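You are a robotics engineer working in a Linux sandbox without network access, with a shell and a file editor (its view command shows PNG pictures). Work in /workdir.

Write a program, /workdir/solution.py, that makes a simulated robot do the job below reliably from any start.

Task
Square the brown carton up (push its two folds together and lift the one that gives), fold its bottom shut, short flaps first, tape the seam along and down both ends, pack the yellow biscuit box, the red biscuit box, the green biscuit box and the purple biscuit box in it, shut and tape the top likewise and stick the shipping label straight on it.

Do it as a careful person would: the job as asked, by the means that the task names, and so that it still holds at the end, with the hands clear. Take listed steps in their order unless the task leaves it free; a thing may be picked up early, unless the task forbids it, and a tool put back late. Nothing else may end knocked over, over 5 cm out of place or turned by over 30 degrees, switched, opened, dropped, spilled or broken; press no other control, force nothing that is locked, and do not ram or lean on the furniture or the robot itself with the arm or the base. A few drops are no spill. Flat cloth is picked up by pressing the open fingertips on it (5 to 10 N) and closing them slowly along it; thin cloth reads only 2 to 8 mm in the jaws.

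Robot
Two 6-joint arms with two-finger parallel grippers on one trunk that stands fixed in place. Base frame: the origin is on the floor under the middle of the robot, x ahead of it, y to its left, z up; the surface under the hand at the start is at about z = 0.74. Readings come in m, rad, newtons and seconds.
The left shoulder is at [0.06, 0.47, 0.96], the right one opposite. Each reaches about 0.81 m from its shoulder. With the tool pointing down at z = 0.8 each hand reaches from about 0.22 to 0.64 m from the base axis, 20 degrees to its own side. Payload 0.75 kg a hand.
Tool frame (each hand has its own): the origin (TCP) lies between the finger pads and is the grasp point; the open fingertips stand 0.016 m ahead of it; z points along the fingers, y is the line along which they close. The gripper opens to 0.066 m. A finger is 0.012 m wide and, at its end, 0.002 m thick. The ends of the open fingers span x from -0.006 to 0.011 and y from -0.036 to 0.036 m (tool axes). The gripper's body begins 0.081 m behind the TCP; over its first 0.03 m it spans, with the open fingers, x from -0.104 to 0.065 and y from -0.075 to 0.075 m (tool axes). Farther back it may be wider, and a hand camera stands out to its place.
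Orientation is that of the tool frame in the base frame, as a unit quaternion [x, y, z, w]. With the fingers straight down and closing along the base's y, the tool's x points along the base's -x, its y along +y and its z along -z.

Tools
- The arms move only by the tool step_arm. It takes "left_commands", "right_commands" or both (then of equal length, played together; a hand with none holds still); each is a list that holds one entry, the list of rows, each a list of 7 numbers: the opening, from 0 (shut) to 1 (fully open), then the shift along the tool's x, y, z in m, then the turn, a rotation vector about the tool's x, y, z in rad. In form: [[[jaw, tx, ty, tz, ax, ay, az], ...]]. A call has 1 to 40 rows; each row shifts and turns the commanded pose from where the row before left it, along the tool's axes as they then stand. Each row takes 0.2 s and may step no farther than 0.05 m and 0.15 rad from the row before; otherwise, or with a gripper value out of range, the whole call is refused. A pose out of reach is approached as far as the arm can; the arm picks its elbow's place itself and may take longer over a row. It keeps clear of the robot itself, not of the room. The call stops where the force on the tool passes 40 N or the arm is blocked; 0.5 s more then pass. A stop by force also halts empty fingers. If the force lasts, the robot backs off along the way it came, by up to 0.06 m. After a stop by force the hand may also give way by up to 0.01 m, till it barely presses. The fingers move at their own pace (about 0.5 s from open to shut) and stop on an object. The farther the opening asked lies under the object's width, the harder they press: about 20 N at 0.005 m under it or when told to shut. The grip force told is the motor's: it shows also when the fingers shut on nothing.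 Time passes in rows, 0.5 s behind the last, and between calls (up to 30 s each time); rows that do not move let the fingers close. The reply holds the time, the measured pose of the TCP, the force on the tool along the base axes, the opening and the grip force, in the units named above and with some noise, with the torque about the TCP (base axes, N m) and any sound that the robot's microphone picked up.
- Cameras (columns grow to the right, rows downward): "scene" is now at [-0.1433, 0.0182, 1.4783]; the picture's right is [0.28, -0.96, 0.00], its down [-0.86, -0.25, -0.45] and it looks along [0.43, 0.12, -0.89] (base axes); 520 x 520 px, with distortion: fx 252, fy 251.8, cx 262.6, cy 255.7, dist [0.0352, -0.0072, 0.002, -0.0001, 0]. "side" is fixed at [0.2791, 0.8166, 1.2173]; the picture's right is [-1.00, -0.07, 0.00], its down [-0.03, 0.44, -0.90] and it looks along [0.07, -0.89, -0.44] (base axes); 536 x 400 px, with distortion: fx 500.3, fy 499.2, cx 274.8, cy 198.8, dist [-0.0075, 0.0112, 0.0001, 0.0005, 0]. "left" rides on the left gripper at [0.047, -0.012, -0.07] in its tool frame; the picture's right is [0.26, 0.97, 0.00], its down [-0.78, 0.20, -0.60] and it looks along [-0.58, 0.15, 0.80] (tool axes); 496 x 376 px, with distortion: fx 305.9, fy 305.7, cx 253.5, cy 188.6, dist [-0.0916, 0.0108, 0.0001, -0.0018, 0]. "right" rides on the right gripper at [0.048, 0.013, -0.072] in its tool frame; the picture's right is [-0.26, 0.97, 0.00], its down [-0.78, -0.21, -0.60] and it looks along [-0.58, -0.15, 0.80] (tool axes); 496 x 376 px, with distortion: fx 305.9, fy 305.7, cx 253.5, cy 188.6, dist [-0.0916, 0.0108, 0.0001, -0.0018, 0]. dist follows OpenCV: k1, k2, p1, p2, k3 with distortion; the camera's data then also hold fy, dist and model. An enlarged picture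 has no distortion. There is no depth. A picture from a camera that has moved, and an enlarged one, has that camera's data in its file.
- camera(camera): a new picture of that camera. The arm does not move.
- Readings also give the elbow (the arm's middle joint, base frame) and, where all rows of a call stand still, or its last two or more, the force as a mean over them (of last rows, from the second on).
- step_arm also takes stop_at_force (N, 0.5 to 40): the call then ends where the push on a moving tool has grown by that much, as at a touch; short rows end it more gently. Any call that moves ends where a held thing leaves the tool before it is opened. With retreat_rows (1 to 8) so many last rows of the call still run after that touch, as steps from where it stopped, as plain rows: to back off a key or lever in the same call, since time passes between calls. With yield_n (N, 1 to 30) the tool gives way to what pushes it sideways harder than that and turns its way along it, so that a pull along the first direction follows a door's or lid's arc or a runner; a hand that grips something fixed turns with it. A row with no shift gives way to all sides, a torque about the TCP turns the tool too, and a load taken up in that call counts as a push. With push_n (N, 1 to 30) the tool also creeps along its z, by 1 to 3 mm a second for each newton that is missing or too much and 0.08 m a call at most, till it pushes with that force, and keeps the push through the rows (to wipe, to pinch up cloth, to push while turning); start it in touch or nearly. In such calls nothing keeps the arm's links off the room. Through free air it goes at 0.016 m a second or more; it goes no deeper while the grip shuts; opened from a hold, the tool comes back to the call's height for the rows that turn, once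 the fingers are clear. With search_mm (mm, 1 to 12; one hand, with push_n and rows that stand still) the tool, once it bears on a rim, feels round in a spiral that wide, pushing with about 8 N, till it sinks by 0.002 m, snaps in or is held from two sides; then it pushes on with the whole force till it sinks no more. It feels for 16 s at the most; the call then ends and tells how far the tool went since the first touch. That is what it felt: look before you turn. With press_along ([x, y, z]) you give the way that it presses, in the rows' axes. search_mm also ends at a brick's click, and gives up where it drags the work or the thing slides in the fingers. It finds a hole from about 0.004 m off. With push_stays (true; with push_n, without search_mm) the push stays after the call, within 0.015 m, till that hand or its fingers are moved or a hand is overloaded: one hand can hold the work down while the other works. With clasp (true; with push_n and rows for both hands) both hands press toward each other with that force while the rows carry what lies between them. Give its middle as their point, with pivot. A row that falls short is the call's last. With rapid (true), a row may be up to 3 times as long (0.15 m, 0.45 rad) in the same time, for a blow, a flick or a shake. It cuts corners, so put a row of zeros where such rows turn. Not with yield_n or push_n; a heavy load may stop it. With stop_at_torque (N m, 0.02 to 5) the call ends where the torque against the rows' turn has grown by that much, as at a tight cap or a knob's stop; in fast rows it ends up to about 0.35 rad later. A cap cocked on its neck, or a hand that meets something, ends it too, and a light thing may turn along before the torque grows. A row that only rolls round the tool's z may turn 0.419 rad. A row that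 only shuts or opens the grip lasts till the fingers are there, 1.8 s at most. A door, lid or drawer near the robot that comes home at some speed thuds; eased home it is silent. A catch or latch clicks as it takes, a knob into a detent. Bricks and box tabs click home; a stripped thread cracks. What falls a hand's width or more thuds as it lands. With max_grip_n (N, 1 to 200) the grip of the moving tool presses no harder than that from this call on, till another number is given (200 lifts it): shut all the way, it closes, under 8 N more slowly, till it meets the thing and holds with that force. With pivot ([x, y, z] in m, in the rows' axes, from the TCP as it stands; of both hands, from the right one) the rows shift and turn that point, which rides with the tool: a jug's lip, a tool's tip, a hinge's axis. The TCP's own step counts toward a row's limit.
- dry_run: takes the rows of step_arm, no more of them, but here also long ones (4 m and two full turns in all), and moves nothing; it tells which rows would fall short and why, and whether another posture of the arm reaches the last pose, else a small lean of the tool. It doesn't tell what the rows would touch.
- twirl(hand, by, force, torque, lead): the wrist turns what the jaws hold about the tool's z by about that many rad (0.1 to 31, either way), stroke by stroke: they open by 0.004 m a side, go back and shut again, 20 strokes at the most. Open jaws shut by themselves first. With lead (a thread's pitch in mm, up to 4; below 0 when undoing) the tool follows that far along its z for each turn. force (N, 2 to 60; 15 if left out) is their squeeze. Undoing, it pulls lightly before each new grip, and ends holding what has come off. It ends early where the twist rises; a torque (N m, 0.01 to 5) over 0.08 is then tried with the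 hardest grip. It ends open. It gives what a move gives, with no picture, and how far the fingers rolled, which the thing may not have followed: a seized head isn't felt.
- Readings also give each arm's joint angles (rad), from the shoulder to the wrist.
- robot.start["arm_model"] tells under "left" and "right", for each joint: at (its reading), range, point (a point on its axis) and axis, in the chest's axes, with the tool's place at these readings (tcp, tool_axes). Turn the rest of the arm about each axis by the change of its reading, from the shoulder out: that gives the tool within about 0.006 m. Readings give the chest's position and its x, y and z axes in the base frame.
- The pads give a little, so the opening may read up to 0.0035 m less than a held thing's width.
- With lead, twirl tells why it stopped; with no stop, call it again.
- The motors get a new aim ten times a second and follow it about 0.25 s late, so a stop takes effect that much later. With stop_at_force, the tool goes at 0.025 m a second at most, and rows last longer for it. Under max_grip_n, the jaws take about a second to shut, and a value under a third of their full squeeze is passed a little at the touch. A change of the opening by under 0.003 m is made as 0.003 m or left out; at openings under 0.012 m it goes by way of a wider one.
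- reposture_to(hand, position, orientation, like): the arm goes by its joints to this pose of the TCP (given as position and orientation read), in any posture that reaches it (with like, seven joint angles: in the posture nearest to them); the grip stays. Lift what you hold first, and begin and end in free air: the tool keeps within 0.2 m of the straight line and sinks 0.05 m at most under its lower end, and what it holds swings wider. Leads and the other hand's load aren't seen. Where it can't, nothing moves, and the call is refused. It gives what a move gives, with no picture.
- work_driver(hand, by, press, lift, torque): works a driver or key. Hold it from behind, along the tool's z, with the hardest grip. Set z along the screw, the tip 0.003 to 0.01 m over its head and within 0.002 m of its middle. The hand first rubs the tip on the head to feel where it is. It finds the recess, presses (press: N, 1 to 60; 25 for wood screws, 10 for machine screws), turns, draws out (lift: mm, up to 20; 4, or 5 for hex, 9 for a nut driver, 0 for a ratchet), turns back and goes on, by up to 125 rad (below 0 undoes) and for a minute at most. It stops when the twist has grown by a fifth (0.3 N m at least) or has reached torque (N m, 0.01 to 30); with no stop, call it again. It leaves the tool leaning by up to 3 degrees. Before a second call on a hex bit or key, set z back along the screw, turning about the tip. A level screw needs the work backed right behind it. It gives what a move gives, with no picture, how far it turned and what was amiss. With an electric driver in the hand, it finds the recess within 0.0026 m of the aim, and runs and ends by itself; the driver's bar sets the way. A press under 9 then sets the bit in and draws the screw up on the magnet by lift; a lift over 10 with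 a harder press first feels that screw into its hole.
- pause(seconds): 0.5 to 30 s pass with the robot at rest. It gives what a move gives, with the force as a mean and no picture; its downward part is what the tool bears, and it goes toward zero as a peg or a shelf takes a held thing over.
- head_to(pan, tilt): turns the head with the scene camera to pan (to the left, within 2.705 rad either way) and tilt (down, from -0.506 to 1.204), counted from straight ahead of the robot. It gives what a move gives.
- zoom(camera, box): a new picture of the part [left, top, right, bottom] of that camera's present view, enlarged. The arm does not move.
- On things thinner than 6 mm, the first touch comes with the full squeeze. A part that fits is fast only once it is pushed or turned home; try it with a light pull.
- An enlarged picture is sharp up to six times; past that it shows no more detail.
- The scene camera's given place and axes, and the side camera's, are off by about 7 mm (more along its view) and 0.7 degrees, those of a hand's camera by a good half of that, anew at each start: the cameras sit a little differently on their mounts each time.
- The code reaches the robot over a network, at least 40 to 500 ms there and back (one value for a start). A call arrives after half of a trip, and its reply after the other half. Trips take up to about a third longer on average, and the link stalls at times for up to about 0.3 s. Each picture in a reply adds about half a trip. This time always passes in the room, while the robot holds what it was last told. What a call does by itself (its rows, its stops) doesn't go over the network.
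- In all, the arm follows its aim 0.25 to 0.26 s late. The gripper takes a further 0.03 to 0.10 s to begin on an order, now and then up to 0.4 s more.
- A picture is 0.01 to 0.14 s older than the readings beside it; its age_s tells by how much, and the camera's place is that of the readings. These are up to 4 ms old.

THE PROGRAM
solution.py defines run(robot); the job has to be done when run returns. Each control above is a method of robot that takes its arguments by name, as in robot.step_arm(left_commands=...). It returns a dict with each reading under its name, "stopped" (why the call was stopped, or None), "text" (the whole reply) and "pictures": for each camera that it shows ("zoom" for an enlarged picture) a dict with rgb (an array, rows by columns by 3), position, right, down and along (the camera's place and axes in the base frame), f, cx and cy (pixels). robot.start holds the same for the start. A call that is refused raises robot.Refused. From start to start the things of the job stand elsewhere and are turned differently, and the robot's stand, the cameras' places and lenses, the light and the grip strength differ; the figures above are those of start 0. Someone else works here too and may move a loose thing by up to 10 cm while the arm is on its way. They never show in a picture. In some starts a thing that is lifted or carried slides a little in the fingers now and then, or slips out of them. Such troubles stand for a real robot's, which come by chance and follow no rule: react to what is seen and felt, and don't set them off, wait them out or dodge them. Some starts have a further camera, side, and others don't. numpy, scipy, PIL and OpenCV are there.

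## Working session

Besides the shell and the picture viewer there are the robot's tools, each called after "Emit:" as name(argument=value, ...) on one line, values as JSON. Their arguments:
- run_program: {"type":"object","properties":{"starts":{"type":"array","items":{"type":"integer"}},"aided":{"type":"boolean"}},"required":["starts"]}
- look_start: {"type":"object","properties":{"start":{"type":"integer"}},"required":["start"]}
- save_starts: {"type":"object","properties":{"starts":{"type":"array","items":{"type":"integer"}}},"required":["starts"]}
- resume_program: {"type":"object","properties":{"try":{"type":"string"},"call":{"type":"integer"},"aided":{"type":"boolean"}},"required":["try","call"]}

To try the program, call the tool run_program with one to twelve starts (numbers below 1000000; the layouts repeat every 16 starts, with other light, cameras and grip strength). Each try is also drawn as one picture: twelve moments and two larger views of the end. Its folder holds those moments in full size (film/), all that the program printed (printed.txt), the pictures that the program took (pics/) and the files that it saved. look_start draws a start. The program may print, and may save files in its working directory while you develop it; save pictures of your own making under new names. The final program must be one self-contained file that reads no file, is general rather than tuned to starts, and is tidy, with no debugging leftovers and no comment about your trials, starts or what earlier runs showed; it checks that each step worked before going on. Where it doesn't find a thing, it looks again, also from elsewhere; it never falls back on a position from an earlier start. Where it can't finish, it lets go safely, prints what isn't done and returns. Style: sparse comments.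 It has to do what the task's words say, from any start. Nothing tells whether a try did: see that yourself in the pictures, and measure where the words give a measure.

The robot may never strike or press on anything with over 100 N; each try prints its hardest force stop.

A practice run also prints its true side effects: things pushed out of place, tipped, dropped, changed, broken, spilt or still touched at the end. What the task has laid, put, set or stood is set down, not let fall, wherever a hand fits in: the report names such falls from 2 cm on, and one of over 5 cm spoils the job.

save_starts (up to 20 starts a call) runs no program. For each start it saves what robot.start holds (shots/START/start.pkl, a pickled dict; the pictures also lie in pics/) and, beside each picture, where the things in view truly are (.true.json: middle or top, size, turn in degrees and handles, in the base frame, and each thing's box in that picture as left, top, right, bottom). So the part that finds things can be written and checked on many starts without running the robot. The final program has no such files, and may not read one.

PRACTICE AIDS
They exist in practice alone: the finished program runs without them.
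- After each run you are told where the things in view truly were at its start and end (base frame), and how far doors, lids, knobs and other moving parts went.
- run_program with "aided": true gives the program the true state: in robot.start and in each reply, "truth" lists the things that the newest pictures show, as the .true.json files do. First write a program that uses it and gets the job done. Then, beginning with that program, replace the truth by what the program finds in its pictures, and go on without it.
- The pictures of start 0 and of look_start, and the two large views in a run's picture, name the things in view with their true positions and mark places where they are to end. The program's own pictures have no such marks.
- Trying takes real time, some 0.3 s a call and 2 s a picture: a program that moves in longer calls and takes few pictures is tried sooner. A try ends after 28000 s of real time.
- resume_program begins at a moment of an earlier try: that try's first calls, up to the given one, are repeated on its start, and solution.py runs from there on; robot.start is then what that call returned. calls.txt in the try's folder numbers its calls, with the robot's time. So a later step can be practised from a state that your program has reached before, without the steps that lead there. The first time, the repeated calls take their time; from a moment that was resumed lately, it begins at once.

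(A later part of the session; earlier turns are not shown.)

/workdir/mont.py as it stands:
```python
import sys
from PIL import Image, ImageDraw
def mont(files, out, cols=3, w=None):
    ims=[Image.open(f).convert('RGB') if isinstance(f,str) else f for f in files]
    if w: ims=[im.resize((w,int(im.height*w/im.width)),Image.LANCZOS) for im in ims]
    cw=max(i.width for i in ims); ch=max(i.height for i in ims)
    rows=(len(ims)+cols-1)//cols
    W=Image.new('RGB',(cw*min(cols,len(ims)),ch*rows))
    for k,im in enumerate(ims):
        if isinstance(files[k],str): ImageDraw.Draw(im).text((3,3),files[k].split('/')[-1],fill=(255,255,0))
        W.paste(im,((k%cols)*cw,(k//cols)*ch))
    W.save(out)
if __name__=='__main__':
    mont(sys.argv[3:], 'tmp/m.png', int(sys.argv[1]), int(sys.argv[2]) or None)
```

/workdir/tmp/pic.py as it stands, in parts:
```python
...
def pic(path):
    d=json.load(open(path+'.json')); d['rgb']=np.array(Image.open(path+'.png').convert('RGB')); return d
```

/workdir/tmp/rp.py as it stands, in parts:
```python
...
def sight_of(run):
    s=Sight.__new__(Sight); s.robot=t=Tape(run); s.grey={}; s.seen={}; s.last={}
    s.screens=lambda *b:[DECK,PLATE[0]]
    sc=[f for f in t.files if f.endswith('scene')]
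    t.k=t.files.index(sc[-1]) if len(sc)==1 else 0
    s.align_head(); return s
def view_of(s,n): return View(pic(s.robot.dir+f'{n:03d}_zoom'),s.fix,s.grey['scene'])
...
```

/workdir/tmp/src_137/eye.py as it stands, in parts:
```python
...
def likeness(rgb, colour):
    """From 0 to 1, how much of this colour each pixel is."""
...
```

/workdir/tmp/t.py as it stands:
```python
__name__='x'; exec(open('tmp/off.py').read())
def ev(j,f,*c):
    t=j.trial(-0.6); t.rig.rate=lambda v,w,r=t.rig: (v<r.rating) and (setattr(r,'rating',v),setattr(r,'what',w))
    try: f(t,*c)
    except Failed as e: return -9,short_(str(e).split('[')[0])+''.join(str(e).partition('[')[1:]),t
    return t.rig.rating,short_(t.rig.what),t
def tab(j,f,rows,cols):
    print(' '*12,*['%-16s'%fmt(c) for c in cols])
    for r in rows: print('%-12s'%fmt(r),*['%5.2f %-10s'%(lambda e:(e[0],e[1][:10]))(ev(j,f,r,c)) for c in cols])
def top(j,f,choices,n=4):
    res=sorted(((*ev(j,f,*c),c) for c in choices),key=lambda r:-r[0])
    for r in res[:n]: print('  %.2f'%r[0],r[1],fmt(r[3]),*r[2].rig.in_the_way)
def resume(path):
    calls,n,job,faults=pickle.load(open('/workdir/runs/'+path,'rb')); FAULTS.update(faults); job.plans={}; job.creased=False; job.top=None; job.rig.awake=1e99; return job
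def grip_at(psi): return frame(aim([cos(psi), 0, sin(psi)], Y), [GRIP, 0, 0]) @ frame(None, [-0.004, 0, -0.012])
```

View /workdir/tmp/m.png

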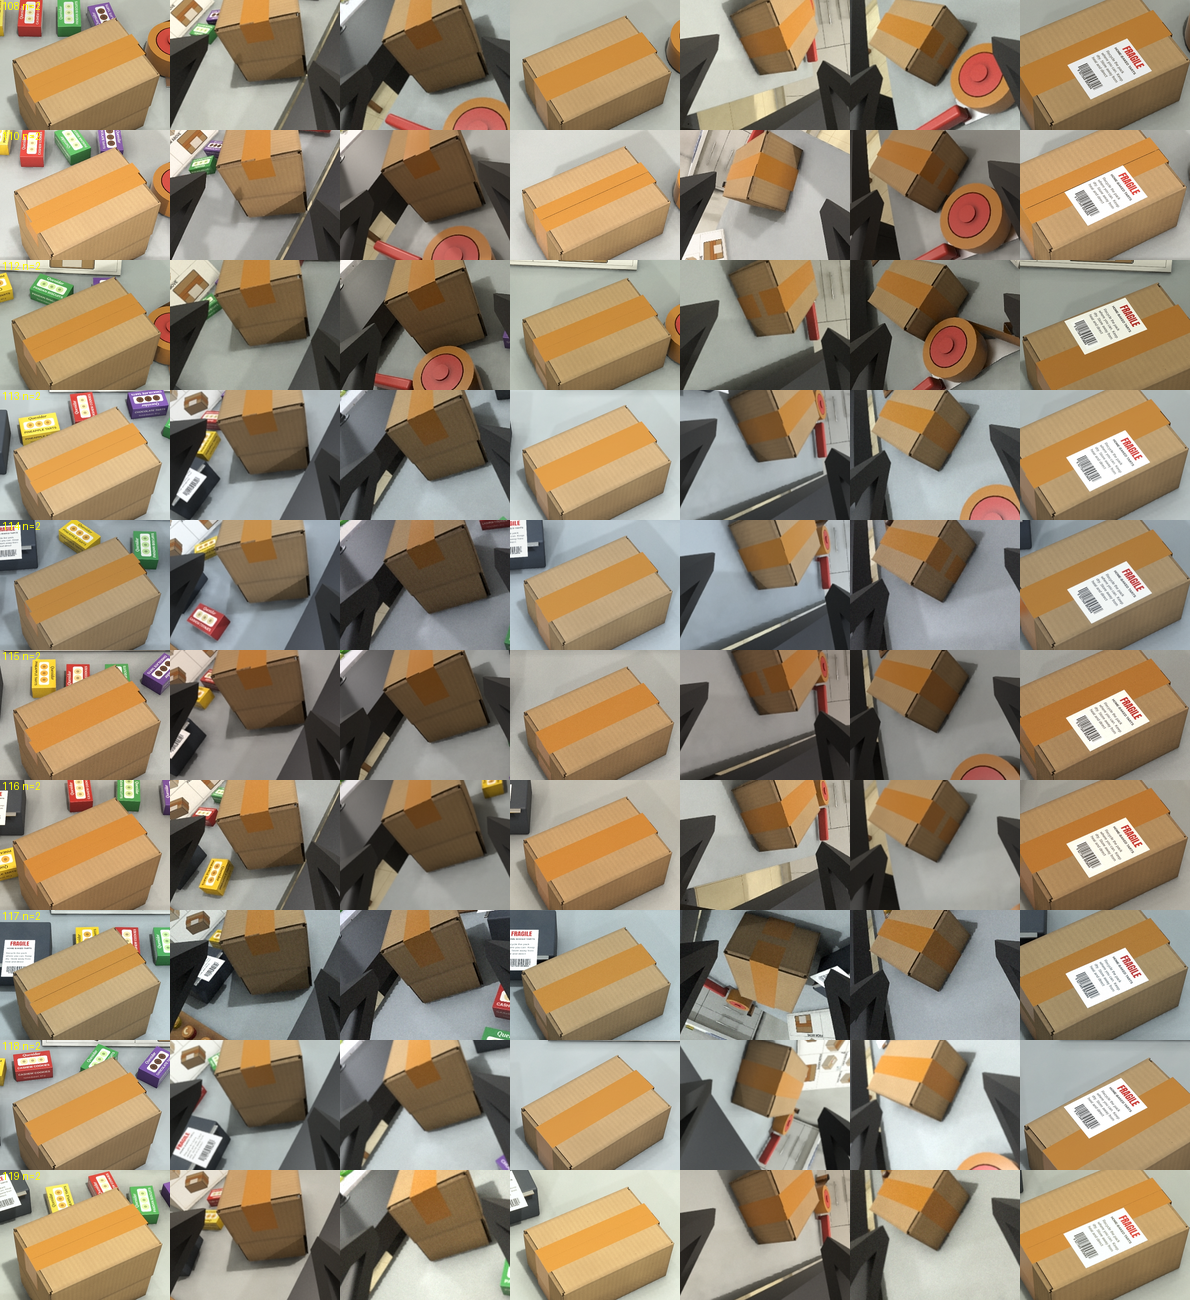

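```bash
cd /workdir && cat src/sight.py
```

```text
LABEL_TOP, GUN_HEIGHT = TABLE + 0.075, TABLE + 0.029
LABEL = (0.09, 0.06, 0.0004)
ROLL = np.array([0.1295, 0.0273, 0])
PINCH = np.array([0.002, 0, 0.011])
GUN_PIECES = ("gun handle", "gun roll", "gun nose")
OPEN, FLARED, AJAR, SHUT = (0, 0, 0, 0), (-40, 0, 0, 0), (42, 85, 42, 85), (90, 90, 90, 90)
PLATE = [Block(frame(None, [-0.0317, 0, 0.828]), [0.4176, 1.206, 0.01], "dark"),
         Block(frame(None, [-0.2064, 0, 0.836]), [0.0848, 0.0848, 0.006], "white", True)]
STANDS = [Block(frame(None, [-0.01, y, 0.88]), [0.2, 0.2, 0.09]) for y in (-0.52, 0.52)]
MAST = Block(frame(None, [-0.2, 0, 1]), [0.04, 0.04, 0.33])
FINGERTIPS = [b for s in (1, -1) for b in (
    Block(frame(None, [0.004, s * 0.0338, TIP - 0.002]), [0.01, 0.0015, 0.004], "dark"),
    part(frame(aim([0.337, -s * 0.087, 1], Y), [-0.001, s * 0.033, TIP]), [0.002, s * 0.0005, -0.016], [0.004, 0.001, 0.028], "dark"),
    part(frame(aim([-0.243, -s * 0.36, 1], Y), [0.009, s * 0.0345, TIP]), [-0.002, -s * 0.0005, -0.016], [0.004, 0.001, 0.028], "dark"))]


def lying_frame(F, angle):
    """The carton's middle when it lies on a long wall whose middle is F."""
    return F @ frame(np.column_stack([Y, Z, X]), [0, -WIDE * cos(angle), 0.003 + WIDE * sin(angle)])


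def lying_parts(x, y, yaw, angle, bottom=OPEN):
    """The lying carton; its bottom, once shut, faces away from the robot."""
    return carton_parts(lying_frame(flat(x, y, TABLE, yaw), angle), angle, OPEN, bottom)


def standing_parts(C, angle=90, flaps=OPEN):
    """The carton under C, the middle of its upper creases; flaps go far, right, near, left."""
    below = OPEN if C[2, 3] > TABLE + WALL + FLAP / 2 else SHUT
    return carton_parts(C @ frame(turn(Z, 90), [0, 0, -WALL / 2]), angle, below, flaps)


def gun_parts(G):
    return [part(G, [0.001, 0, 0], [0.12, 0.022, 0.026], "red"), part(G, ROLL, [0.1075, 0.1075, 0.0487], "tape", True),
            part(G, ROLL, [0.072, 0.072, 0.051], "red", True), part(G, ROLLER, [0.024, 0.024, 0.05], "dark", True),
            part(G, [0.145, -0.012, -0.0275], [0.2, 0.07, 0.003])]


def gun_blocks(G):
    return [part(G, [0.01, 0, 0], [0.14, 0.024, 0.03]), part(G, ROLL, [0.108, 0.108, 0.058], drum=True),
            part(G, [0.19, -0.015, 0], [0.114, 0.062, 0.058])]


def feeder_parts(x, y, yaw):
    L = flat(x, y, LABEL_TOP, yaw)
    return [Block(L, LABEL, "white"), part(L, [0.043, 0, -0.038], [0.108, 0.118, 0.074], "dark"),
            part(L, [-0.016, 0, -0.002], [0.01, 0.1, 0.002])]


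def board_parts(x, y, yaw):
    return [part(flat(x, y, TABLE, yaw) @ frame(turn(Y, 17)), [0.002, 0, 0.154], [0.004, 0.412, 0.308], "white")]


def open_fingers(T):
    return [part(T, [0.003, s * 0.045, -0.025], [0.03, 0.024, 0.08]) for s in (1, -1)]


def table_grey(rgb):
    c = rgb.reshape(-1, 3) + 1.0
    return np.median(c[(np.abs(np.log(c / c[:, 1:2])).max(1) < 0.22) & (c[:, 1] > 70)], 0)


def plane(z):
    return np.stack(np.meshgrid(np.arange(0.1, 0.8, 0.004), np.arange(-0.6, 0.6, 0.004), z, indexing="ij"), -1)[:, :, 0]


class Sight:
    """Finds things by laying models of them on the pictures, and keeps the rig's room up to date."""

    def __init__(self, rig):
        self.rig, self.robot = rig, rig.robot
        self.fix, self.seen, self.last = np.eye(4), {}, {}
        self.rated = {h: inv(rig.told(h)) @ View(self.robot.start["pictures"][h]).T for h in HANDS}
        self.mount, self.grey = dict(self.rated), {h: table_grey(self.robot.start["pictures"][h]["rgb"]) for h in HANDS}

    def zoom(self, P, size):
        """The scene camera's enlarged view of everything within size of P."""
        whole = View(self.whole, self.fix)
        half = min(size * whole.K[0, 0] / at(inv(whole.T), P)[2], len(whole.rgb) / 2)
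        corner = np.clip(whole.project(P) - half, 0, len(whole.rgb) - 2 * half)
        box = [int(v) for v in (*corner, *corner + int(2 * half))]
        return View(self.robot.zoom(camera="scene", box=box)["pictures"]["zoom"], self.fix, self.grey["scene"])

    def overview(self):
        return self.zoom([0.42, -0.03, TABLE], 0.5)

    def screens(self, *but):
        """What may hide a thing: the robot and the other things."""
        arms = [b for h in HANDS for b in carried(self.rig.pose(h), HAND) + [forearm(h, self.rig.joints(h))]]
        return [DECK, PLATE[0], *arms, *(b for name, parts in self.seen.items() if name not in but for b in parts)]

    def align_head(self):
        """Correct the scene camera's place by the robot's own base plate."""
        self.fix = np.eye(4)
        self.robot.head_to(pan=0.0, tilt=1.0)
        self.whole = self.robot.camera(camera="scene")["pictures"]["scene"]
        whole = View(self.whole)
        self.grey["scene"] = table_grey(128 * whole.sample(whole.project(plane(TABLE)[35:125, 75:225])))
        views = [self.zoom(P, 0.22) for P in ([0.1, 0.45, 0.833], [0.1, -0.45, 0.833], [-0.22, 0.13, 0.833], [-0.22, -0.13, 0.833])]
        views += [self.overview(), View(self.whole, grey=self.grey["scene"])]
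        x, share = fit(views, lambda *p: carried(motion(whole.eye, *p), PLATE), [0] * 6, [0.007] * 3 + [0.7] * 3, STANDS + [MAST])
        if share > 0.5:
            self.fix = inv(whole.T) @ inv(motion(whole.eye, *x)) @ whole.T

    def unhidden(self, view, P, *but):
        """Which of the points are in the picture, with no known thing before them."""
        screens, uv = [Block(b.T, 2 * b.half + 0.008, drum=b.drum) for b in self.screens(*but)], view.project(P)
        depth = view.cast(screens, uv.reshape(-1, 2))[1].reshape(P.shape[:-1])
        return view.holds(uv) & (depth > at(inv(view.T), P)[..., 2])

    def spots(self, name, view, colours, z, size, yaws=(0,), count=3):
        """Where a patch of these colours and this size may lie at height z, as x, y and yaw, likeliest first."""
        P = plane(z)
        rgb = view.sample(view.project(P))
        like = cv2.morphologyEx(np.max([likeness(rgb, c) for c in colours], 0), cv2.MORPH_CLOSE, np.ones((3, 3)))
        like = (like - 0.4) * self.unhidden(view, P, name)
        around = np.stack(np.meshgrid(*[np.arange(-55, 56) * 0.004] * 2, indexing="ij"), -1)
        outside = [(np.abs(around @ turn(Z, yaw)[:2, :2]) - np.divide(size, 2)).max(2) for yaw in yaws]
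        score = np.array([cv2.filter2D(like, -1, (d < 0) * 2.0 - (d < 0.016)) for d in outside])
        found = []
        for _ in range(count):
            k, i, j = np.unravel_index(score.argmax(), score.shape)
            found.append((*P[i, j, :2], yaws[k]))
            score[:, np.linalg.norm(P - P[i, j], axis=2) < 0.05] = -np.inf
        return found

    def find(self, name, model, guess, doubt, size, elsewhere, good=0.55, variants=lambda x: [x]):
        """The parameters of a thing's model: near guess, else near the guesses that elsewhere makes of other views."""
        def middle(x):
            return np.mean([b.T[:3, 3] for b in model(*x)], 0)

        def search(view, guesses):
            return max((fit([view], model, x, doubt, screens) for x in guesses), key=lambda r: r[1])

        def examine(view, x):
            """A later variant has to fit clearly better than the first."""
            first, *others = [search(view, [y]) for y in variants(x)]
            return max([first] + [r for r in others if r[1] > first[1] + 0.08], key=lambda r: r[1])

        def sightings():
            if known:
                yield examine(self.zoom(middle(guess), size), guess)
            view = self.overview()
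            x, _ = search(view, elsewhere(view))
            view = self.zoom(middle(x), size)
            yield examine(view, x)
            yield examine(view, search(view, elsewhere(view))[0])
            for view in self.peer(middle(guess) if known else np.array([0.42, 0, TABLE])):
                yield examine(view, search(view, known + elsewhere(view))[0])

        screens, known, best = self.screens(name), [] if guess is None else [guess], (None, 0.0)
        for x, share in sightings():
            self.note(name, x, share)
            best = max(best, (x, share), key=lambda r: r[1])
            if share >= good:
                break
        if best[1] < 0.7 * good:
            raise Failed(f"the {name} was not found")
        self.seen[name], self.last[name] = model(*best[0]), best[0]
        return best[0]

    def glance(self, hand, P, toward=-Z, within=40):
        """A view of P through an idle hand's camera, if it can get there."""
        for q in self.lookouts(hand, P, 1, toward, within):
            self.rig.go(hand, jaw=1.0)
            shot = self.shoot(hand, q)
            self.rig.park(hand)
            yield self.hand_view(hand, shot)

    def peer(self, P):
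        for hand in sorted(HANDS, key=lambda h: np.linalg.norm(P - SHOULDER[h])):
            if self.rig.parked(hand) and not self.rig.load[hand]:
                yield from self.glance(hand, P)

    def match(self, name, parts, doubt):
        """How far a thing lies from these parts, how well they fit it, and whether enough of it is in sight to tell."""
        middle, screens = np.mean([b.T[:3, 3] for b in parts], 0), self.screens(name)
        view = self.zoom(middle, 0.11 if name in BISCUITS else 0.22)
        x, share = fit([view], lambda x, y, yaw: carried(motion(middle, x, y, 0, 0, 0, yaw), parts),
                       [0] * 3, [doubt, doubt, 600 * doubt], screens)
        colours = view.outline(parts, screens)[4]
        self.note("confirm " + name, x, share, (colours[:, 0] != colours[:, 1]).sum())
        return np.hypot(*x[:2]), share, (colours[:, 0] != colours[:, 1]).sum() > 25

    def confirm(self, name, within=0.006):
        """Fail if a thing is plainly no longer where it was seen."""
        off, share, shown = self.match(name, self.seen[name], 0.005)
        if shown and (share < 0.3 or off > within):
            raise Failed(f"the {name} has been moved")

    def has_become(self, parts):
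        """Whether the carton looks more like these parts than as it was last seen."""
        return self.match("carton", parts, 0.015)[1] > max(0.4, self.match("carton", self.seen["carton"], 0.015)[1])

    def between_fingers(self, hand, box):
        """A box as the open hand's own camera sees it from just above."""
        def model(x, y, yaw):
            return carried(motion(box.T[:3, 3], x, y, 0, 0, 0, yaw), [box])

        view = self.hand_view(hand, self.snap(hand))
        x, share = fit([view], model, [0] * 3, [0.005, 0.005, 3], open_fingers(self.rig.pose(hand)))
        self.note("near " + box.colour, x, share)
        if share < 0.3 or np.hypot(*x[:2]) > 0.015:
            raise Failed(f"the {box.colour} box has been moved")
        return model(*x)[0]

    def note(self, *what):
        pass

    def carton(self, model, guess, doubt, z, elsewhere=None, **options):
        def around(_):
            return [[guess[0] + dx, guess[1] + dy, guess[2] + yaw, *guess[3:]]
                    for dx in np.linspace(-0.08, 0.08, 5) for dy in np.linspace(-0.08, 0.08, 5) for yaw in (-12, 0, 12)]

        x = self.find("carton", model, guess, doubt, 0.22, elsewhere or around, **options)
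        T = flat(*x[:2], z, x[2])
        P = at(inv(T), np.vstack([b.points() for b in self.seen["carton"]]))
        self.rig.room["carton"] = part(T, (P.min(0) + P.max(0)) / 2, np.ptp(P, axis=0))
        return T, x[3:]

    def unsquared(self, F, angle=None):
        """The lying carton, flat or opened by any angle."""
        def elsewhere(view):
            places = self.spots("carton", view, ["card"], TABLE + 0.008, (0.227, 0.334), range(-60, 61, 4), 2)
            opened = [] if F is None else [(F[0, 3], F[1, 3] + dy, yaw_of(F), a)
                                           for dy in steps(-0.12, 0.06, 0.03) for a in (20, 40, 60, 80)]
            return [(x - WIDE * sin(yaw), y + WIDE * cos(yaw), yaw, 2) for x, y, yaw in places] + opened

        guess = None if F is None else [*place_of(F), angle or 2]
        F, (angle,) = self.carton(lying_parts, guess, (0.01, 0.01, 3, 8 if angle else 3), TABLE, elsewhere)
        return F, max(2.0, angle - 2) if angle < 10 else angle

    def lying(self, F, angle, bottom=OPEN, doubt=10):
        """The lying carton: the middle of its lower wall, and the angle of its end walls."""
        F, (angle,) = self.carton(lambda *p: lying_parts(*p, bottom), [*place_of(F), angle], (0.012, 0.012, 4, doubt), TABLE)
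        return F, angle

    def standing(self, C, *flaps):
        """The standing carton: the middle of its upper creases, and how far its upper flaps are folded, given guesses of that."""
        C, x = self.carton(lambda x, y, yaw, angle, *flaps: standing_parts(flat(x, y, C[2, 3], yaw), angle, flaps),
                           [*place_of(C), 90, *flaps[0]], [0.012, 0.012, 4, 2] + [1 if flaps[-1] is SHUT else 8] * 4, C[2, 3],
                           variants=lambda x: [x] + [[*x[:4], *other] for other in flaps[1:]])
        return C, x[1:]

    def biscuit(self, name, floor=TABLE):
        """A biscuit box as a block, whichever face it rests on."""
        def model(x, y, yaw, face):
            size = BOX[[[0, 1, 2], [0, 2, 1], [1, 2, 0]][round(face)]]
            return [Block(flat(x, y, floor + size[2] / 2, yaw), size, name)]

        def elsewhere(view):
            places = self.spots(name, view, [name], floor + 0.02, (0.085, 0.055), range(0, 180, 15))
            return [(x, y, yaw + more, face) for x, y, yaw in places for more in (0, -30, 30, 90) for face in range(3)]

        def faces(x):
            return [(*x[:2], x[2] + more, face) for face in range(3) for more in (0, 90)]

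        self.find(name, model, self.last.get(name), (0.008, 0.008, 12, 0.001), 0.11, elsewhere, variants=faces)
        self.rig.room[name] = self.seen[name][0]
        return self.seen[name][0]

    def gun(self):
        def lying(x, y, yaw):
            return flat(x, y, GUN_HEIGHT, yaw) @ frame(None, -ROLL)

        def elsewhere(view):
            places = self.spots("gun", view, ["tape", "red"], GUN_HEIGHT + 0.01, (0.1, 0.1), count=2)
            return [(x, y, yaw) for x, y, _ in places for yaw in range(-60, 61, 20)]

        G = lying(*self.find("gun", lambda *p: gun_parts(lying(*p)), self.last.get("gun"), (0.01, 0.01, 8), 0.2, elsewhere))
        self.rig.room.update(zip(GUN_PIECES, gun_blocks(G)))
        return G

    def held_gun(self, grip, swings=(0,)):
        """The tool's pose in the frame of the gun that it holds, starting from the last such pose."""
        tool = self.rig.pose("right")

        def gun(swing, pry, twist, x, y, z):
            return tool @ motion(PINCH, 0, 0, 0, 0, swing, 0) @ motion(PINCH, 0, 0, 0, pry, 0, twist) @ inv(grip) @ frame(None, [x, y, z])

        view = self.zoom(at(tool @ inv(grip), [0.11, 0, 0]), 0.2)
        screens = [b for b in self.screens("gun") if not np.allclose(b.T, tool @ HAND[0].T)]
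        x, share = max((fit([view], lambda *p: gun_parts(gun(*p)), [swing] + [0] * 5, [8, 3, 3, 0.005, 0.0015, 0.0015], screens)
                        for swing in swings), key=lambda r: r[1])
        self.note("held", x, share)
        return inv(gun(*x)) @ tool if share > 0.3 else grip

    def untaped(self, C):
        """Which of the seam and its two ends show bare card; tape is much less blue."""
        def bare(view, line):
            across = np.outer([-0.014, -0.007, 0.007, 0.014, -0.05, -0.04, 0.04, 0.05], X)
            rgb = view.sample(view.project(at(C, np.array(line)[:, None] + across)))
            blue = rgb[..., 2] / (rgb[..., 0] + 0.01)
            lane = np.median(blue[:, :4], 1) / np.percentile(blue[:, 4:], 30)
            self.note("tape", view, at(C, line), lane)
            return ((lane > 0.88) & (lane < 1.25)).any()

        gaps = ["seam"] * int(bare(self.zoom(C[:3, 3], 0.14), [[0, y, 0.003] for y in steps(-0.09, 0.09, 0.01)]))
        for hand, s in SIGNS:
            wall = [[0, s * (LONG + 0.003), z] for z in steps(-0.03, -0.01, 0.005)]
            gaps += [f"{hand} end" for view in self.glance(hand, at(C, wall[0]), unit(-s * C[:3, 1] - 0.6 * Z), 22) if bare(view, wall)]
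        return gaps

    def contents(self, C):
        """The boxes whose colour shows through the carton's opening."""
        view = self.zoom(C[:3, 3], 0.14)
        rgb = view.sample(view.project(at(C, [[[x, y, 0] for x in steps(-0.06, 0.06, 0.004)] for y in steps(-0.095, 0.095, 0.004)])))
        self.note("contents", [round(likeness(rgb, name).sum()) for name in BISCUITS])
        return {name for name in BISCUITS if likeness(rgb, name).sum() > 35}

    def label(self):
        def elsewhere(view):
            return self.spots("feeder", view, ["white"], LABEL_TOP, LABEL[:2], range(-45, 46, 5), 4)

        self.find("feeder", feeder_parts, self.last.get("feeder"), (0.006, 0.006, 5), 0.12, elsewhere)
        label = self.seen["feeder"][0]
        self.rig.room["label"] = part(label.T, -0.012 * Z, [*LABEL[:2], 0.024])
        self.rig.room["feeder"] = part(label.T, [0.038, 0, -0.038], [0.118, 0.118, 0.074])
        return label.T

    def whiteness(self, T, length, width):
        """How much of a patch about T is white."""
        view = self.zoom(T[:3, 3], 0.14)
        P = [[[x, y, 0] for x in steps(-length / 2, length / 2, 0.004)] for y in steps(-width / 2, width / 2, 0.004)]
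        return likeness(view.sample(view.project(at(T, P))), "white").mean()

    def on_feeder(self):
        return self.whiteness(self.seen["feeder"][0].T @ flat(0.02, 0, 0, 0), 0.04, 0.05) > 0.3

    def loose_label(self, L, shift, yaw, tilt=0.01):
        """The label near L, given the doubts about its place, turn and tilt."""
        def moved(x, y, yaw, roll, slope):
            return motion(at(L, -0.033 * X), x, y, 0, 0, 0, yaw) @ L @ motion(-0.033 * X, 0, 0, 0, roll, slope, 0)

        doubt, guess = (shift, shift, yaw, tilt, tilt), [0] * 5
        return moved(*self.find("label", lambda *p: [Block(moved(*p), LABEL, "white")], guess, doubt, 0.11, lambda _: [guess], 0.35))

    def surroundings(self):
        """Enter the instruction board and the things of other jobs in the room."""
        def elsewhere(_):
            return [(x, y, 0) for x in (0.61, 0.67) for y in np.linspace(-0.25, 0.15, 5)]

        self.find("board", board_parts, None, (0.02, 0.03, 3), 0.3, elsewhere, 0.3)
        self.rig.room["board"] = part(self.seen["board"][0].T, [0.01, 0, 0], [0.024, 0.42, 0.31])
        view, P = self.overview(), plane(TABLE)
        coloured = (np.ptp(view.sample(view.project(P)), axis=2) > 0.2) & self.unhidden(view, P)
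        other = cv2.erode(coloured.astype(np.uint8), np.ones((3, 3))) > 0
        edge = P[other & (P[..., 1] > 0.1) & (P[..., 0] < 0.55), 1].min(initial=0.6) - 0.006
        self.rig.room["low things"] = Block(flat(0.38, edge + 0.3, TABLE + 0.015, 0), [0.4, 0.6, 0.03])
        self.rig.room["tall things"] = Block(flat(0.5, edge + 0.5, TABLE + 0.07, 0), [0.6, 0.6, 0.14])

    def shoot(self, hand, q):
        self.rig.travel(hand, q)
        self.rig.go(hand, self.rig.goal(hand), rest=2)
        return self.snap(hand)

    def snap(self, hand):
        return self.rig.joints(hand), self.robot.camera(camera=hand)["pictures"][hand]

    def hand_view(self, hand, shot, faults=None):
        q, pic = shot
        fix = inv(pose_for(hand, q, FAULTLESS) @ self.rated[hand]) @ pose_for(hand, q, faults) @ self.mount[hand]
        return View(pic, fix, self.grey[hand])

    def lookouts(self, hand, target, count=12, toward=-Z, within=66):
        """Varied postures in free air from which the hand's camera sees target, looking roughly in one direction."""
        rng, ray, found = np.random.default_rng(1), self.rated[hand][:3, :3] @ unit([0, -0.25, 1]), []
        for R in Rot.random(20000, rng).as_matrix():
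            if R @ ray @ toward > cos(within) and (R[2, 0] < -0.5 or (count - len(found)) % 2):
                T = frame(R, target - R @ (rng.uniform(0.24, 0.36) * ray + self.rated[hand][:3, 3]))
                P = hand_points(T, 1)
                found += [q for q in postures(hand, T) if slack(q) > 0.2 and abs(q[4]) > 0.3 and abs(q[3]) < 1.9
                          and P[:, 2].min() > LABEL_TOP + 0.03
                          and gap(np.vstack([P, forearm(hand, q).points()]), self.rig.room.values()) > 0.04][:1]
                if len(found) == count:
                    break
        while found:
            yield found.pop(int(np.argmin([np.abs(q - self.rig.arms[hand].q).max() for q in found])))

    def align_hand(self, hand, shots, things, middle):
        """Work out the arm's true geometry from its camera's pictures of its fingertips and of known things."""
        self.grey[hand] = table_grey(np.array([pic["rgb"][::4, ::4] for _, pic in shots]))
        fingers = View(dict(shots[0][1], rgb=np.median([pic["rgb"] for _, pic in shots], 0)), grey=self.grey[hand])
        tool = fingers.T @ inv(self.rated[hand])
        shift, _ = max((fit([fingers], lambda *p: carried(tool @ frame(None, p), FINGERTIPS), depth * self.rated[hand][:3, 2], [0.004] * 3)
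                        for depth in (-0.016, -0.008, 0, 0.008, 0.016)), key=lambda r: r[1])
        doubt = np.r_[[0.003] * 3, [0.45] * 3, np.radians([1, 1, 1, 2, 2, 2]), [0.002] * 3, [0.3] * 3]

        def geometry(p):
            p = p * doubt
            return (motion(SHOULDER[hand], *p[:6]), p[6:12], frame(None, p[12:15])), motion(TIP * Z, *-shift, *p[15:]) @ self.rated[hand]

        def misfit(p):
            faults, mount = geometry(p)
            errors = [tool @ pose_for(hand, q, faults) @ mount @ inv(camera) for q, tool, camera in sightings]
            return np.r_[np.ravel([((at(E, middle) - middle) / 0.0012, rotvec(E[:3, :3]) / 0.005) for E in errors]), p]

        p = np.zeros(len(doubt))
        for spread in (1.3, 0.7, 0.3):
            faults, self.mount[hand] = geometry(p)
            sightings = []
            for q, pic in shots:
                view = self.hand_view(hand, (q, pic), faults)
                T = view.T @ inv(self.mount[hand])
                screens = [DECK] + open_fingers(T)
                x, share = fit([view], lambda *m: carried(inv(motion(T[:3, 3], *m)), things),
                               [0] * 6, spread * np.repeat([0.008, 2.5], 3), screens)
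                if share > 0.45:
                    sightings.append((q, T @ inv(pose_for(hand, q, faults)), motion(T[:3, 3], *x) @ view.T))
            result = least_squares(misfit, p, loss="soft_l1", f_scale=2)
            p = result.x
            self.note(hand, len(sightings), np.std(result.fun[:-len(p)]), 1000 * shift, p)
        FAULTS[hand], self.mount[hand] = geometry(p)
        if len(sightings) < 5:
            raise Failed(f"the {hand} camera does not show the things")


class Foresight(Sight):
    """Sees what is expected."""

    def __init__(self, rig, sight):
        self.rig, self.seen, self.last = rig, dict(sight.seen), copy.deepcopy(sight.last)

    def find(self, name, model, guess, *how, **options):
        self.seen[name] = model(*guess)
        return np.array(guess)

    def held_gun(self, grip, swings=(0,)):
        return gun_grip(SWING)

    def between_fingers(self, hand, box):
        return box

    def whiteness(self, T, length, width):
        return 0.0

    def has_become(self, parts):
        return False

    def untaped(self, C):
        return []

    def confirm(self, name, within=0):
        pass
```

```bash
cd /workdir && cat src/eye.py; ls runs/137_start109 runs/137_start109/pics | head -80
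```

```text
# Hue with its half width, and least and most saturation, in light that makes the table grey.
COLOURS = {"card": (31, 10, 0.27, 0.57), "tape": (30, 10, 0.57, 1.1), "red": (2, 14, 0.35, 1.1),
           "yellow": (50, 11, 0.47, 1.1), "green": (122, 35, 0.17, 1.1), "purple": (280, 40, 0.17, 1.1)}


def likeness(rgb, colour):
    """From 0 to 1, how much of this colour each pixel is."""
    def ramp(value, width):
        return np.clip(0.5 + value / width, 0, 1)

    h, s, v = np.moveaxis(cv2.cvtColor(np.ascontiguousarray(rgb, np.float32), cv2.COLOR_RGB2HSV), -1, 0)
    if colour == "dark":
        return ramp(0.72 - v, 0.4) * ramp(0.14 - s * v, 0.06)
    if colour == "white":
        return ramp(v - 1.12, 0.25) * ramp(0.24 - s, 0.1)
    hue, width, least, most = COLOURS[colour]
    return ramp(width - np.abs(wrap(h - hue)), 5) * ramp(s - least, 0.1) * ramp(most - s, 0.06) * ramp(v - 0.25, 0.1)


class View:
    """A picture with its camera."""

    def __init__(self, pic, fix=np.eye(4), grey=128.0):
        self.rgb = (pic["rgb"] / grey).astype(np.float32)
        # Overexposed red is restored from the hue of card or, where there is little blue, of yellow.
        full = pic["rgb"][..., 0] > 249
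        r, g, b = self.rgb[full].T
        self.rgb[full, 0] = np.maximum(r, b + (g - b) * np.interp(b / (g + 0.01), (0.4, 0.55), (1.2, 1.9)))
        self.K = np.array([[pic["f"], 0, pic["cx"]], [0, pic.get("fy", pic["f"]), pic["cy"]], [0, 0, 1.0]])
        self.dist = np.array(pic.get("dist", np.zeros(5)), float)
        R = Rot.from_matrix(np.column_stack([pic["right"], pic["down"], pic["along"]])).as_matrix()
        self.T = frame(R, pic["position"]) @ fix
        self.eye = self.T[:3, 3]

    def project(self, P):
        c = at(inv(self.T), P)
        x, y = np.moveaxis(c[..., :2] / np.maximum(c[..., 2:], 1e-3), -1, 0)
        k1, k2, p1, p2 = self.dist[:4]
        r2 = np.minimum(x * x + y * y, 4)
        k = 1 + k1 * r2 + k2 * r2 * r2
        u = x * k + 2 * p1 * x * y + p2 * (r2 + 2 * x * x)
        v = y * k + p1 * (r2 + 2 * y * y) + 2 * p2 * x * y
        return np.stack([self.K[0, 0] * u + self.K[0, 2], self.K[1, 1] * v + self.K[1, 2]], -1)

    def rays(self, uv):
        n = cv2.undistortPoints(np.asarray(uv, float).reshape(-1, 1, 2), self.K, self.dist).reshape(-1, 2)
        return np.column_stack([n, np.ones(len(n))]) @ self.T[:3, :3].T

    def holds(self, uv):
        return ((uv > 4) & (uv < np.array(self.rgb.shape[1::-1]) - 5)).all(-1)

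    def sample(self, uv):
        return cv2.remap(self.rgb, uv.astype(np.float32), None, cv2.INTER_LINEAR, borderMode=cv2.BORDER_REPLICATE)

    def cast(self, blocks, uv):
        """For each pixel the first block met (-1 for none), its depth and its normal."""
        rays = self.rays(uv)
        depth, normal = map(np.array, zip(*(b.hit(self.eye, rays) for b in blocks)))
        first = depth.argmin(0), np.arange(len(rays))
        return np.where(np.isfinite(depth[first]), first[0], -1), np.minimum(depth[first], 9), normal[first]

    def outline(self, parts, screens):
        """The visible edge points of a model: whose they are, where, their normals and the colours beside them."""
        def depth(P):
            return at(inv(self.T), P)[..., 2]

        step = 7 * max(0.05, np.median([depth(b.T[:3, 3]) for b in parts])) / self.K[0, 0]
        found = [(n, *b.edges(self.eye, step)) for n, b in enumerate(parts) if b.colour]
        owner, place = np.concatenate([np.full(len(p), n) for n, p, _ in found]), np.vstack([p for _, p, _ in found])
        P = edge_points(parts, owner, place)
        uv = self.project(P)
        along = self.project(P + 1e-4 * np.vstack([d @ parts[n].T[:3, :3].T for n, _, d in found])) - uv
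        normal = along[:, ::-1] * [1, -1] / (np.linalg.norm(along, axis=1, keepdims=True) + 1e-12)
        blocks = parts + list(screens)
        (a, da, na), (b, db, nb) = (self.cast(blocks, uv + s * normal) for s in (-0.3, 0.3))
        colours = np.array([b.colour or "hidden" for b in parts] + ["hidden"] * len(screens) + [""])[np.column_stack([a, b])]
        behind = np.column_stack([da, db]) > depth(P)[:, None] + 0.01
        colours[behind & (colours == "hidden")] = ""
        shown = (np.minimum(da, db) > depth(P) - 0.004) & ((a == owner) | (b == owner)) & (colours != "hidden").all(1)
        shown &= (colours[:, 0] != colours[:, 1]) | (np.abs((na * nb).sum(1)) < 0.9) | behind.any(1)
        shown &= self.holds(uv)
        return owner[shown], place[shown], uv[shown], normal[shown], colours[shown]

    def steps(self, uv, normal, colours, reach):
        """Along each normal, the four likeliest steps between the colours: their offsets and strengths."""
        t = np.arange(-reach - 4, reach + 5)
        line = uv[:, None] + t[:, None] * normal[:, None]
        rgb = np.mean([self.sample(line + s * normal[:, None, ::-1] * [1, -1]) for s in (-2, -1, 0, 1, 2)], 0)
        rise = np.linalg.norm(rgb[:, 2:] - rgb[:, :-2], axis=2)
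        before, here, after = rise[:, 2:-4], rise[:, 3:-3], rise[:, 4:-2]
        gate = np.zeros_like(here)
        for colour in set(colours.ravel()) - {""}:
            like = likeness(rgb, colour)
            a, b = like[:, 1:-7], like[:, 7:-1]
            first, second = (colours == colour).T[..., None]
            gate = np.maximum(gate, np.where(first & second, 0.6 * np.minimum(a, b), (first * 1.0 - second) * (a - b)))
        strength = gate * here ** 2 / (here ** 2 + 0.06 ** 2) * ((here >= before) & (here > after))
        offset = t[4:-4] + np.clip(0.5 * (before - after) / (before + after - 2 * here - 1e-9), -0.5, 0.5)
        best = np.argsort(-strength, axis=1)[:, :4]
        return np.take_along_axis(offset, best, 1), np.take_along_axis(strength, best, 1)


def edge_points(parts, owner, place):
    T, half = np.array([b.T for b in parts])[owner], np.array([b.half for b in parts])[owner]
    return np.einsum("nij,nj->ni", T[:, :3, :3], place * half) + T[:, :3, 3]


def fit(views, model, guess, doubt, screens=()):
    """The parameters that lay model(*parameters) on the pictures, and the share of its outline that was found."""
    guess, doubt = np.array(guess, float), np.array(doubt, float)
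    x, rng = np.zeros(len(guess)), np.random.default_rng(0)
    for spread, starts in ((1.0, 120), (0.35, 30), (0.1, 1), (0.05, 1)):
        parts, *nudged = [model(*(guess + doubt * (x + d))) for d in np.vstack([0 * x, 0.01 * np.eye(len(x))])]
        rows = []
        for view in views:
            owner, place, uv, normal, colours = view.outline(parts, screens)
            if len(uv):
                J = np.column_stack([((view.project(edge_points(p, owner, place)) - uv) * normal).sum(1) / 0.01 for p in nudged])
                reach = int(np.clip(2.5 * spread * np.linalg.norm(J, axis=1).max(), 6, 90))
                rows.append((J, *view.steps(uv, normal, colours, reach), colours[:, 0] != colours[:, 1]))
        if sum(len(r[0]) for r in rows) < 8:
            return guess, 0.0
        J, offset, strength, outer = map(np.concatenate, zip(*rows))
        D = spread * rng.normal(size=(starts, len(x))) * (np.arange(starts) > 0)[:, None]
        for width in np.geomspace(max(2.0, 0.3 * spread * np.median(np.linalg.norm(J, axis=1))), 1.2, 7):
            miss = offset - (D @ J.T)[..., None]
            near = strength * np.exp(-0.5 * (miss / width) ** 2)
            share = near / (near.sum(2, keepdims=True) + 0.3) / (2 * width) ** 2
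            A = (J.T * share.sum(2)[:, None]) @ J + np.eye(len(x))
            D += np.linalg.solve(A, ((share * miss).sum(2) @ J - D - x)[..., None])[..., 0]
        found = (strength * np.exp(-0.5 * ((offset - (D @ J.T)[..., None]) / 1.8) ** 2)).max(2)
        best = np.argmax(found.sum(1) - 0.5 * ((D + x) ** 2).sum(1))
        x += D[best]
    return guess + doubt * x, float(found[best][outer].sum() / max(outer.sum(), 30))


def part(T, middle, size, colour=None, drum=False):
    return Block(T @ frame(None, middle), size, colour, drum)


def motion(pivot, *step):
    """A shift, and a turn about pivot by a rotation vector in degrees."""
    R = rotation(np.radians(step[3:]))
    return frame(R, pivot - R @ pivot + step[:3])


def carried(T, parts):
    return [Block(T @ b.T, 2 * b.half, b.colour, b.drum) for b in parts]


def carton_parts(K, angle, bottom, top):
    """The carton about its middle K (x to the left wall, y to the back one, z to the top); flaps go front, right, back, left."""
    across = WIDE * np.array([-cos(angle), sin(angle), 0])
    corners = [LONG * X - across, -LONG * X - across, -LONG * X + across, LONG * X + across]
    parts = []
    for n, (a, b) in enumerate(zip(corners, corners[1:] + corners[:1])):
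        along, length, hinge = unit(b - a), np.linalg.norm(b - a), WALL / 2 - 0.0035 * (n % 2)
        W = K @ frame(np.column_stack([along, np.cross(Z, along), Z]), (a + b) / 2)
        parts.append(part(W, [0, 0.0015, 0], [length, 0.003, WALL], "card"))
        for s, folds in ((-1, bottom), (1, top)):
            H = W @ frame(turn(X, s * folds[n]), [0, 0, s * hinge])
            parts.append(part(H, [0, 0.0015, s * FLAP / 2], [length - 0.004, 0.003, FLAP], "card"))
    return parts
runs/137_start109:
calls.txt
film
film.png
pics
printed.txt
solution.py

runs/137_start109/pics:
000_left.json
000_left.png
000_right.json
000_right.png
000_scene.json
000_scene.png
000_side.json
000_side.png
006_scene.json
006_scene.png
007_zoom.json
007_zoom.png
008_zoom.json
008_zoom.png
009_zoom.json
009_zoom.png
010_zoom.json
010_zoom.png
011_zoom.json
011_zoom.png
012_zoom.json
012_zoom.png
013_zoom.json
013_zoom.png
015_zoom.json
015_zoom.png
016_zoom.json
016_zoom.png
017_zoom.json
017_zoom.png
018_zoom.json
018_zoom.png
024_left.json
024_left.png
031_right.json
031_right.png
048_scene.json
048_scene.png
049_zoom.json
049_zoom.png
050_zoom.json
050_zoom.png
051_zoom.json
051_zoom.png
052_zoom.json
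052_zoom.png
053_zoom.json
053_zoom.png
054_zoom.json
054_zoom.png
055_zoom.json
055_zoom.png
056_zoom.json
056_zoom.png
058_zoom.json
058_zoom.png
064_left.json
064_left.png
071_right.json
071_right.png
087_scene.json
087_scene.png
088_zoom.json
088_zoom.png
089_zoom.json
089_zoom.png
090_zoom.json
090_zoom.png
091_zoom.json
091_zoom.png
092_zoom.json
```

```bash
cd /workdir && python3 mont.py 3 400 runs/137_start109/pics/{006_scene,016_zoom,017_zoom,018_zoom,024_left,031_right}.png
```

```text
(no output)
```

View /workdir/tmp/m.png

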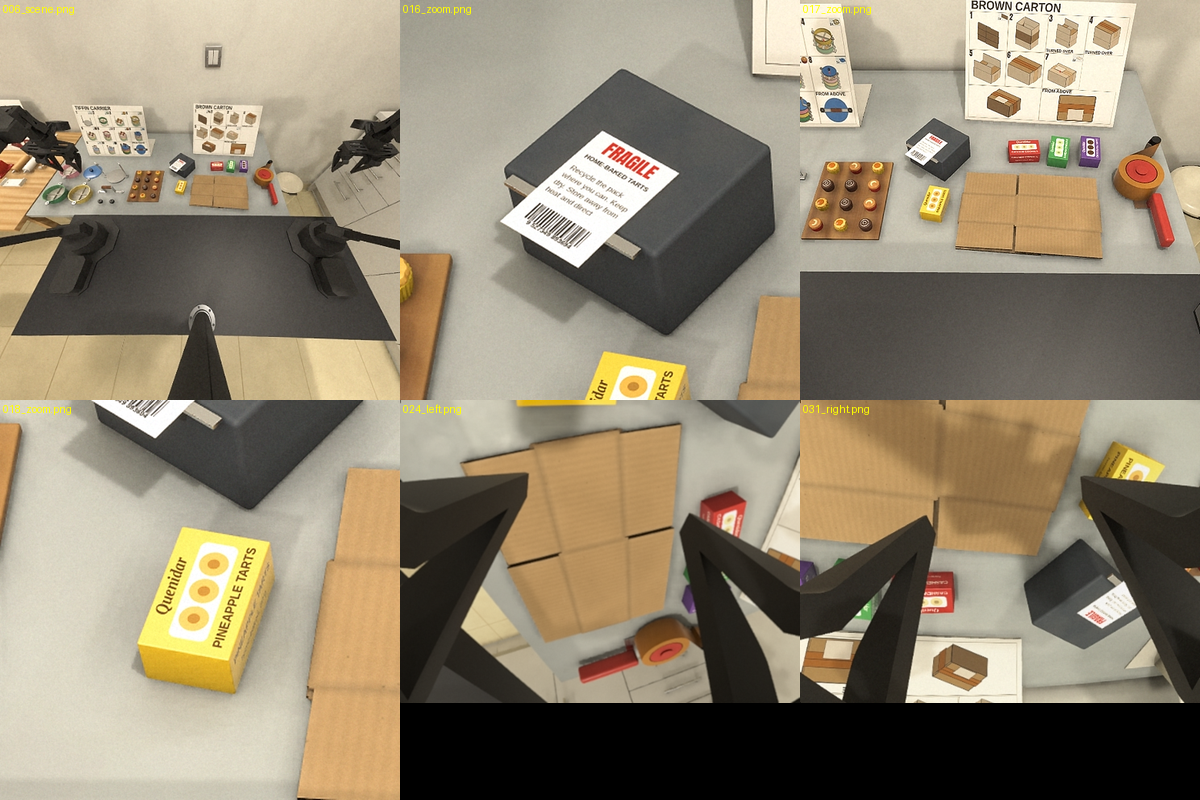

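```bash
cd /workdir && cat > tmp/y1.py <<'EOF'
exec(open('tmp/rp.py').read())
s=sight_of('137_start109'); print(s.grey)
p=pic('runs/137_start109/pics/018_zoom'); v=view_of(s,18); H=len(p['rgb'])
for nm,(x,y) in dict(top=(200,228),top2=(150,240),front=(190,270),side=(256,225),card=(370,250),table=(80,300)).items():
    x,y=int(x*H/400),int(y*H/400)
    raw=np.median(p['rgb'][y-2:y+3,x-2:x+3].reshape(-1,3),0); c=np.median(v.rgb[y-2:y+3,x-2:x+3].reshape(-1,3),0)
    print(nm,raw,c.round(2),cv2.cvtColor(c[None,None].astype(np.float32),cv2.COLOR_RGB2HSV).round(2),cv2.cvtColor((raw/s.grey['scene'])[None,None].astype(np.float32),cv2.COLOR_RGB2HSV).round(2))
cv2.imwrite('tmp/a.png',np.hstack([255*likeness(v.rgb,c) for c in ('yellow','card')]))
EOF
python3 tmp/y1.py; cat tmp/pic.py
```

```text
{'scene': array([163.156, 158.133, 143.994], dtype=float32)}
top [253. 224. 122.] [1.77 1.42 0.85] [[[36.95  0.52  1.77]]] [[[48.56  0.45  1.55]]]
top2 [255. 248. 117.] [2.13 1.57 0.81] [[[34.38  0.62  2.13]]] [[[60.43  0.48  1.57]]]
front [214. 167.  39.] [1.31 1.06 0.27] [[[45.27  0.79  1.31]]] [[[45.27  0.79  1.31]]]
side [173. 146.  87.] [1.06 0.92 0.6 ] [[[41.97  0.43  1.06]]] [[[41.97  0.43  1.06]]]
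card [219. 171. 112.] [1.34 1.08 0.78] [[[32.27  0.42  1.34]]] [[[32.27  0.42  1.34]]]
table [221. 215. 196.] [1.35 1.36 1.36] [[[194.01   0.     1.36]]] [[[194.01   0.     1.36]]]
exec(open('tmp/t.py').read())
import json
from PIL import Image
def pic(path):
    d=json.load(open(path+'.json')); d['rgb']=np.array(Image.open(path+'.png').convert('RGB')); return d[ WARN:0@0.858] global loadsave.cpp:1063 imwrite_ Unsupported depth image for selected encoder is fallbacked to CV_8U.
```

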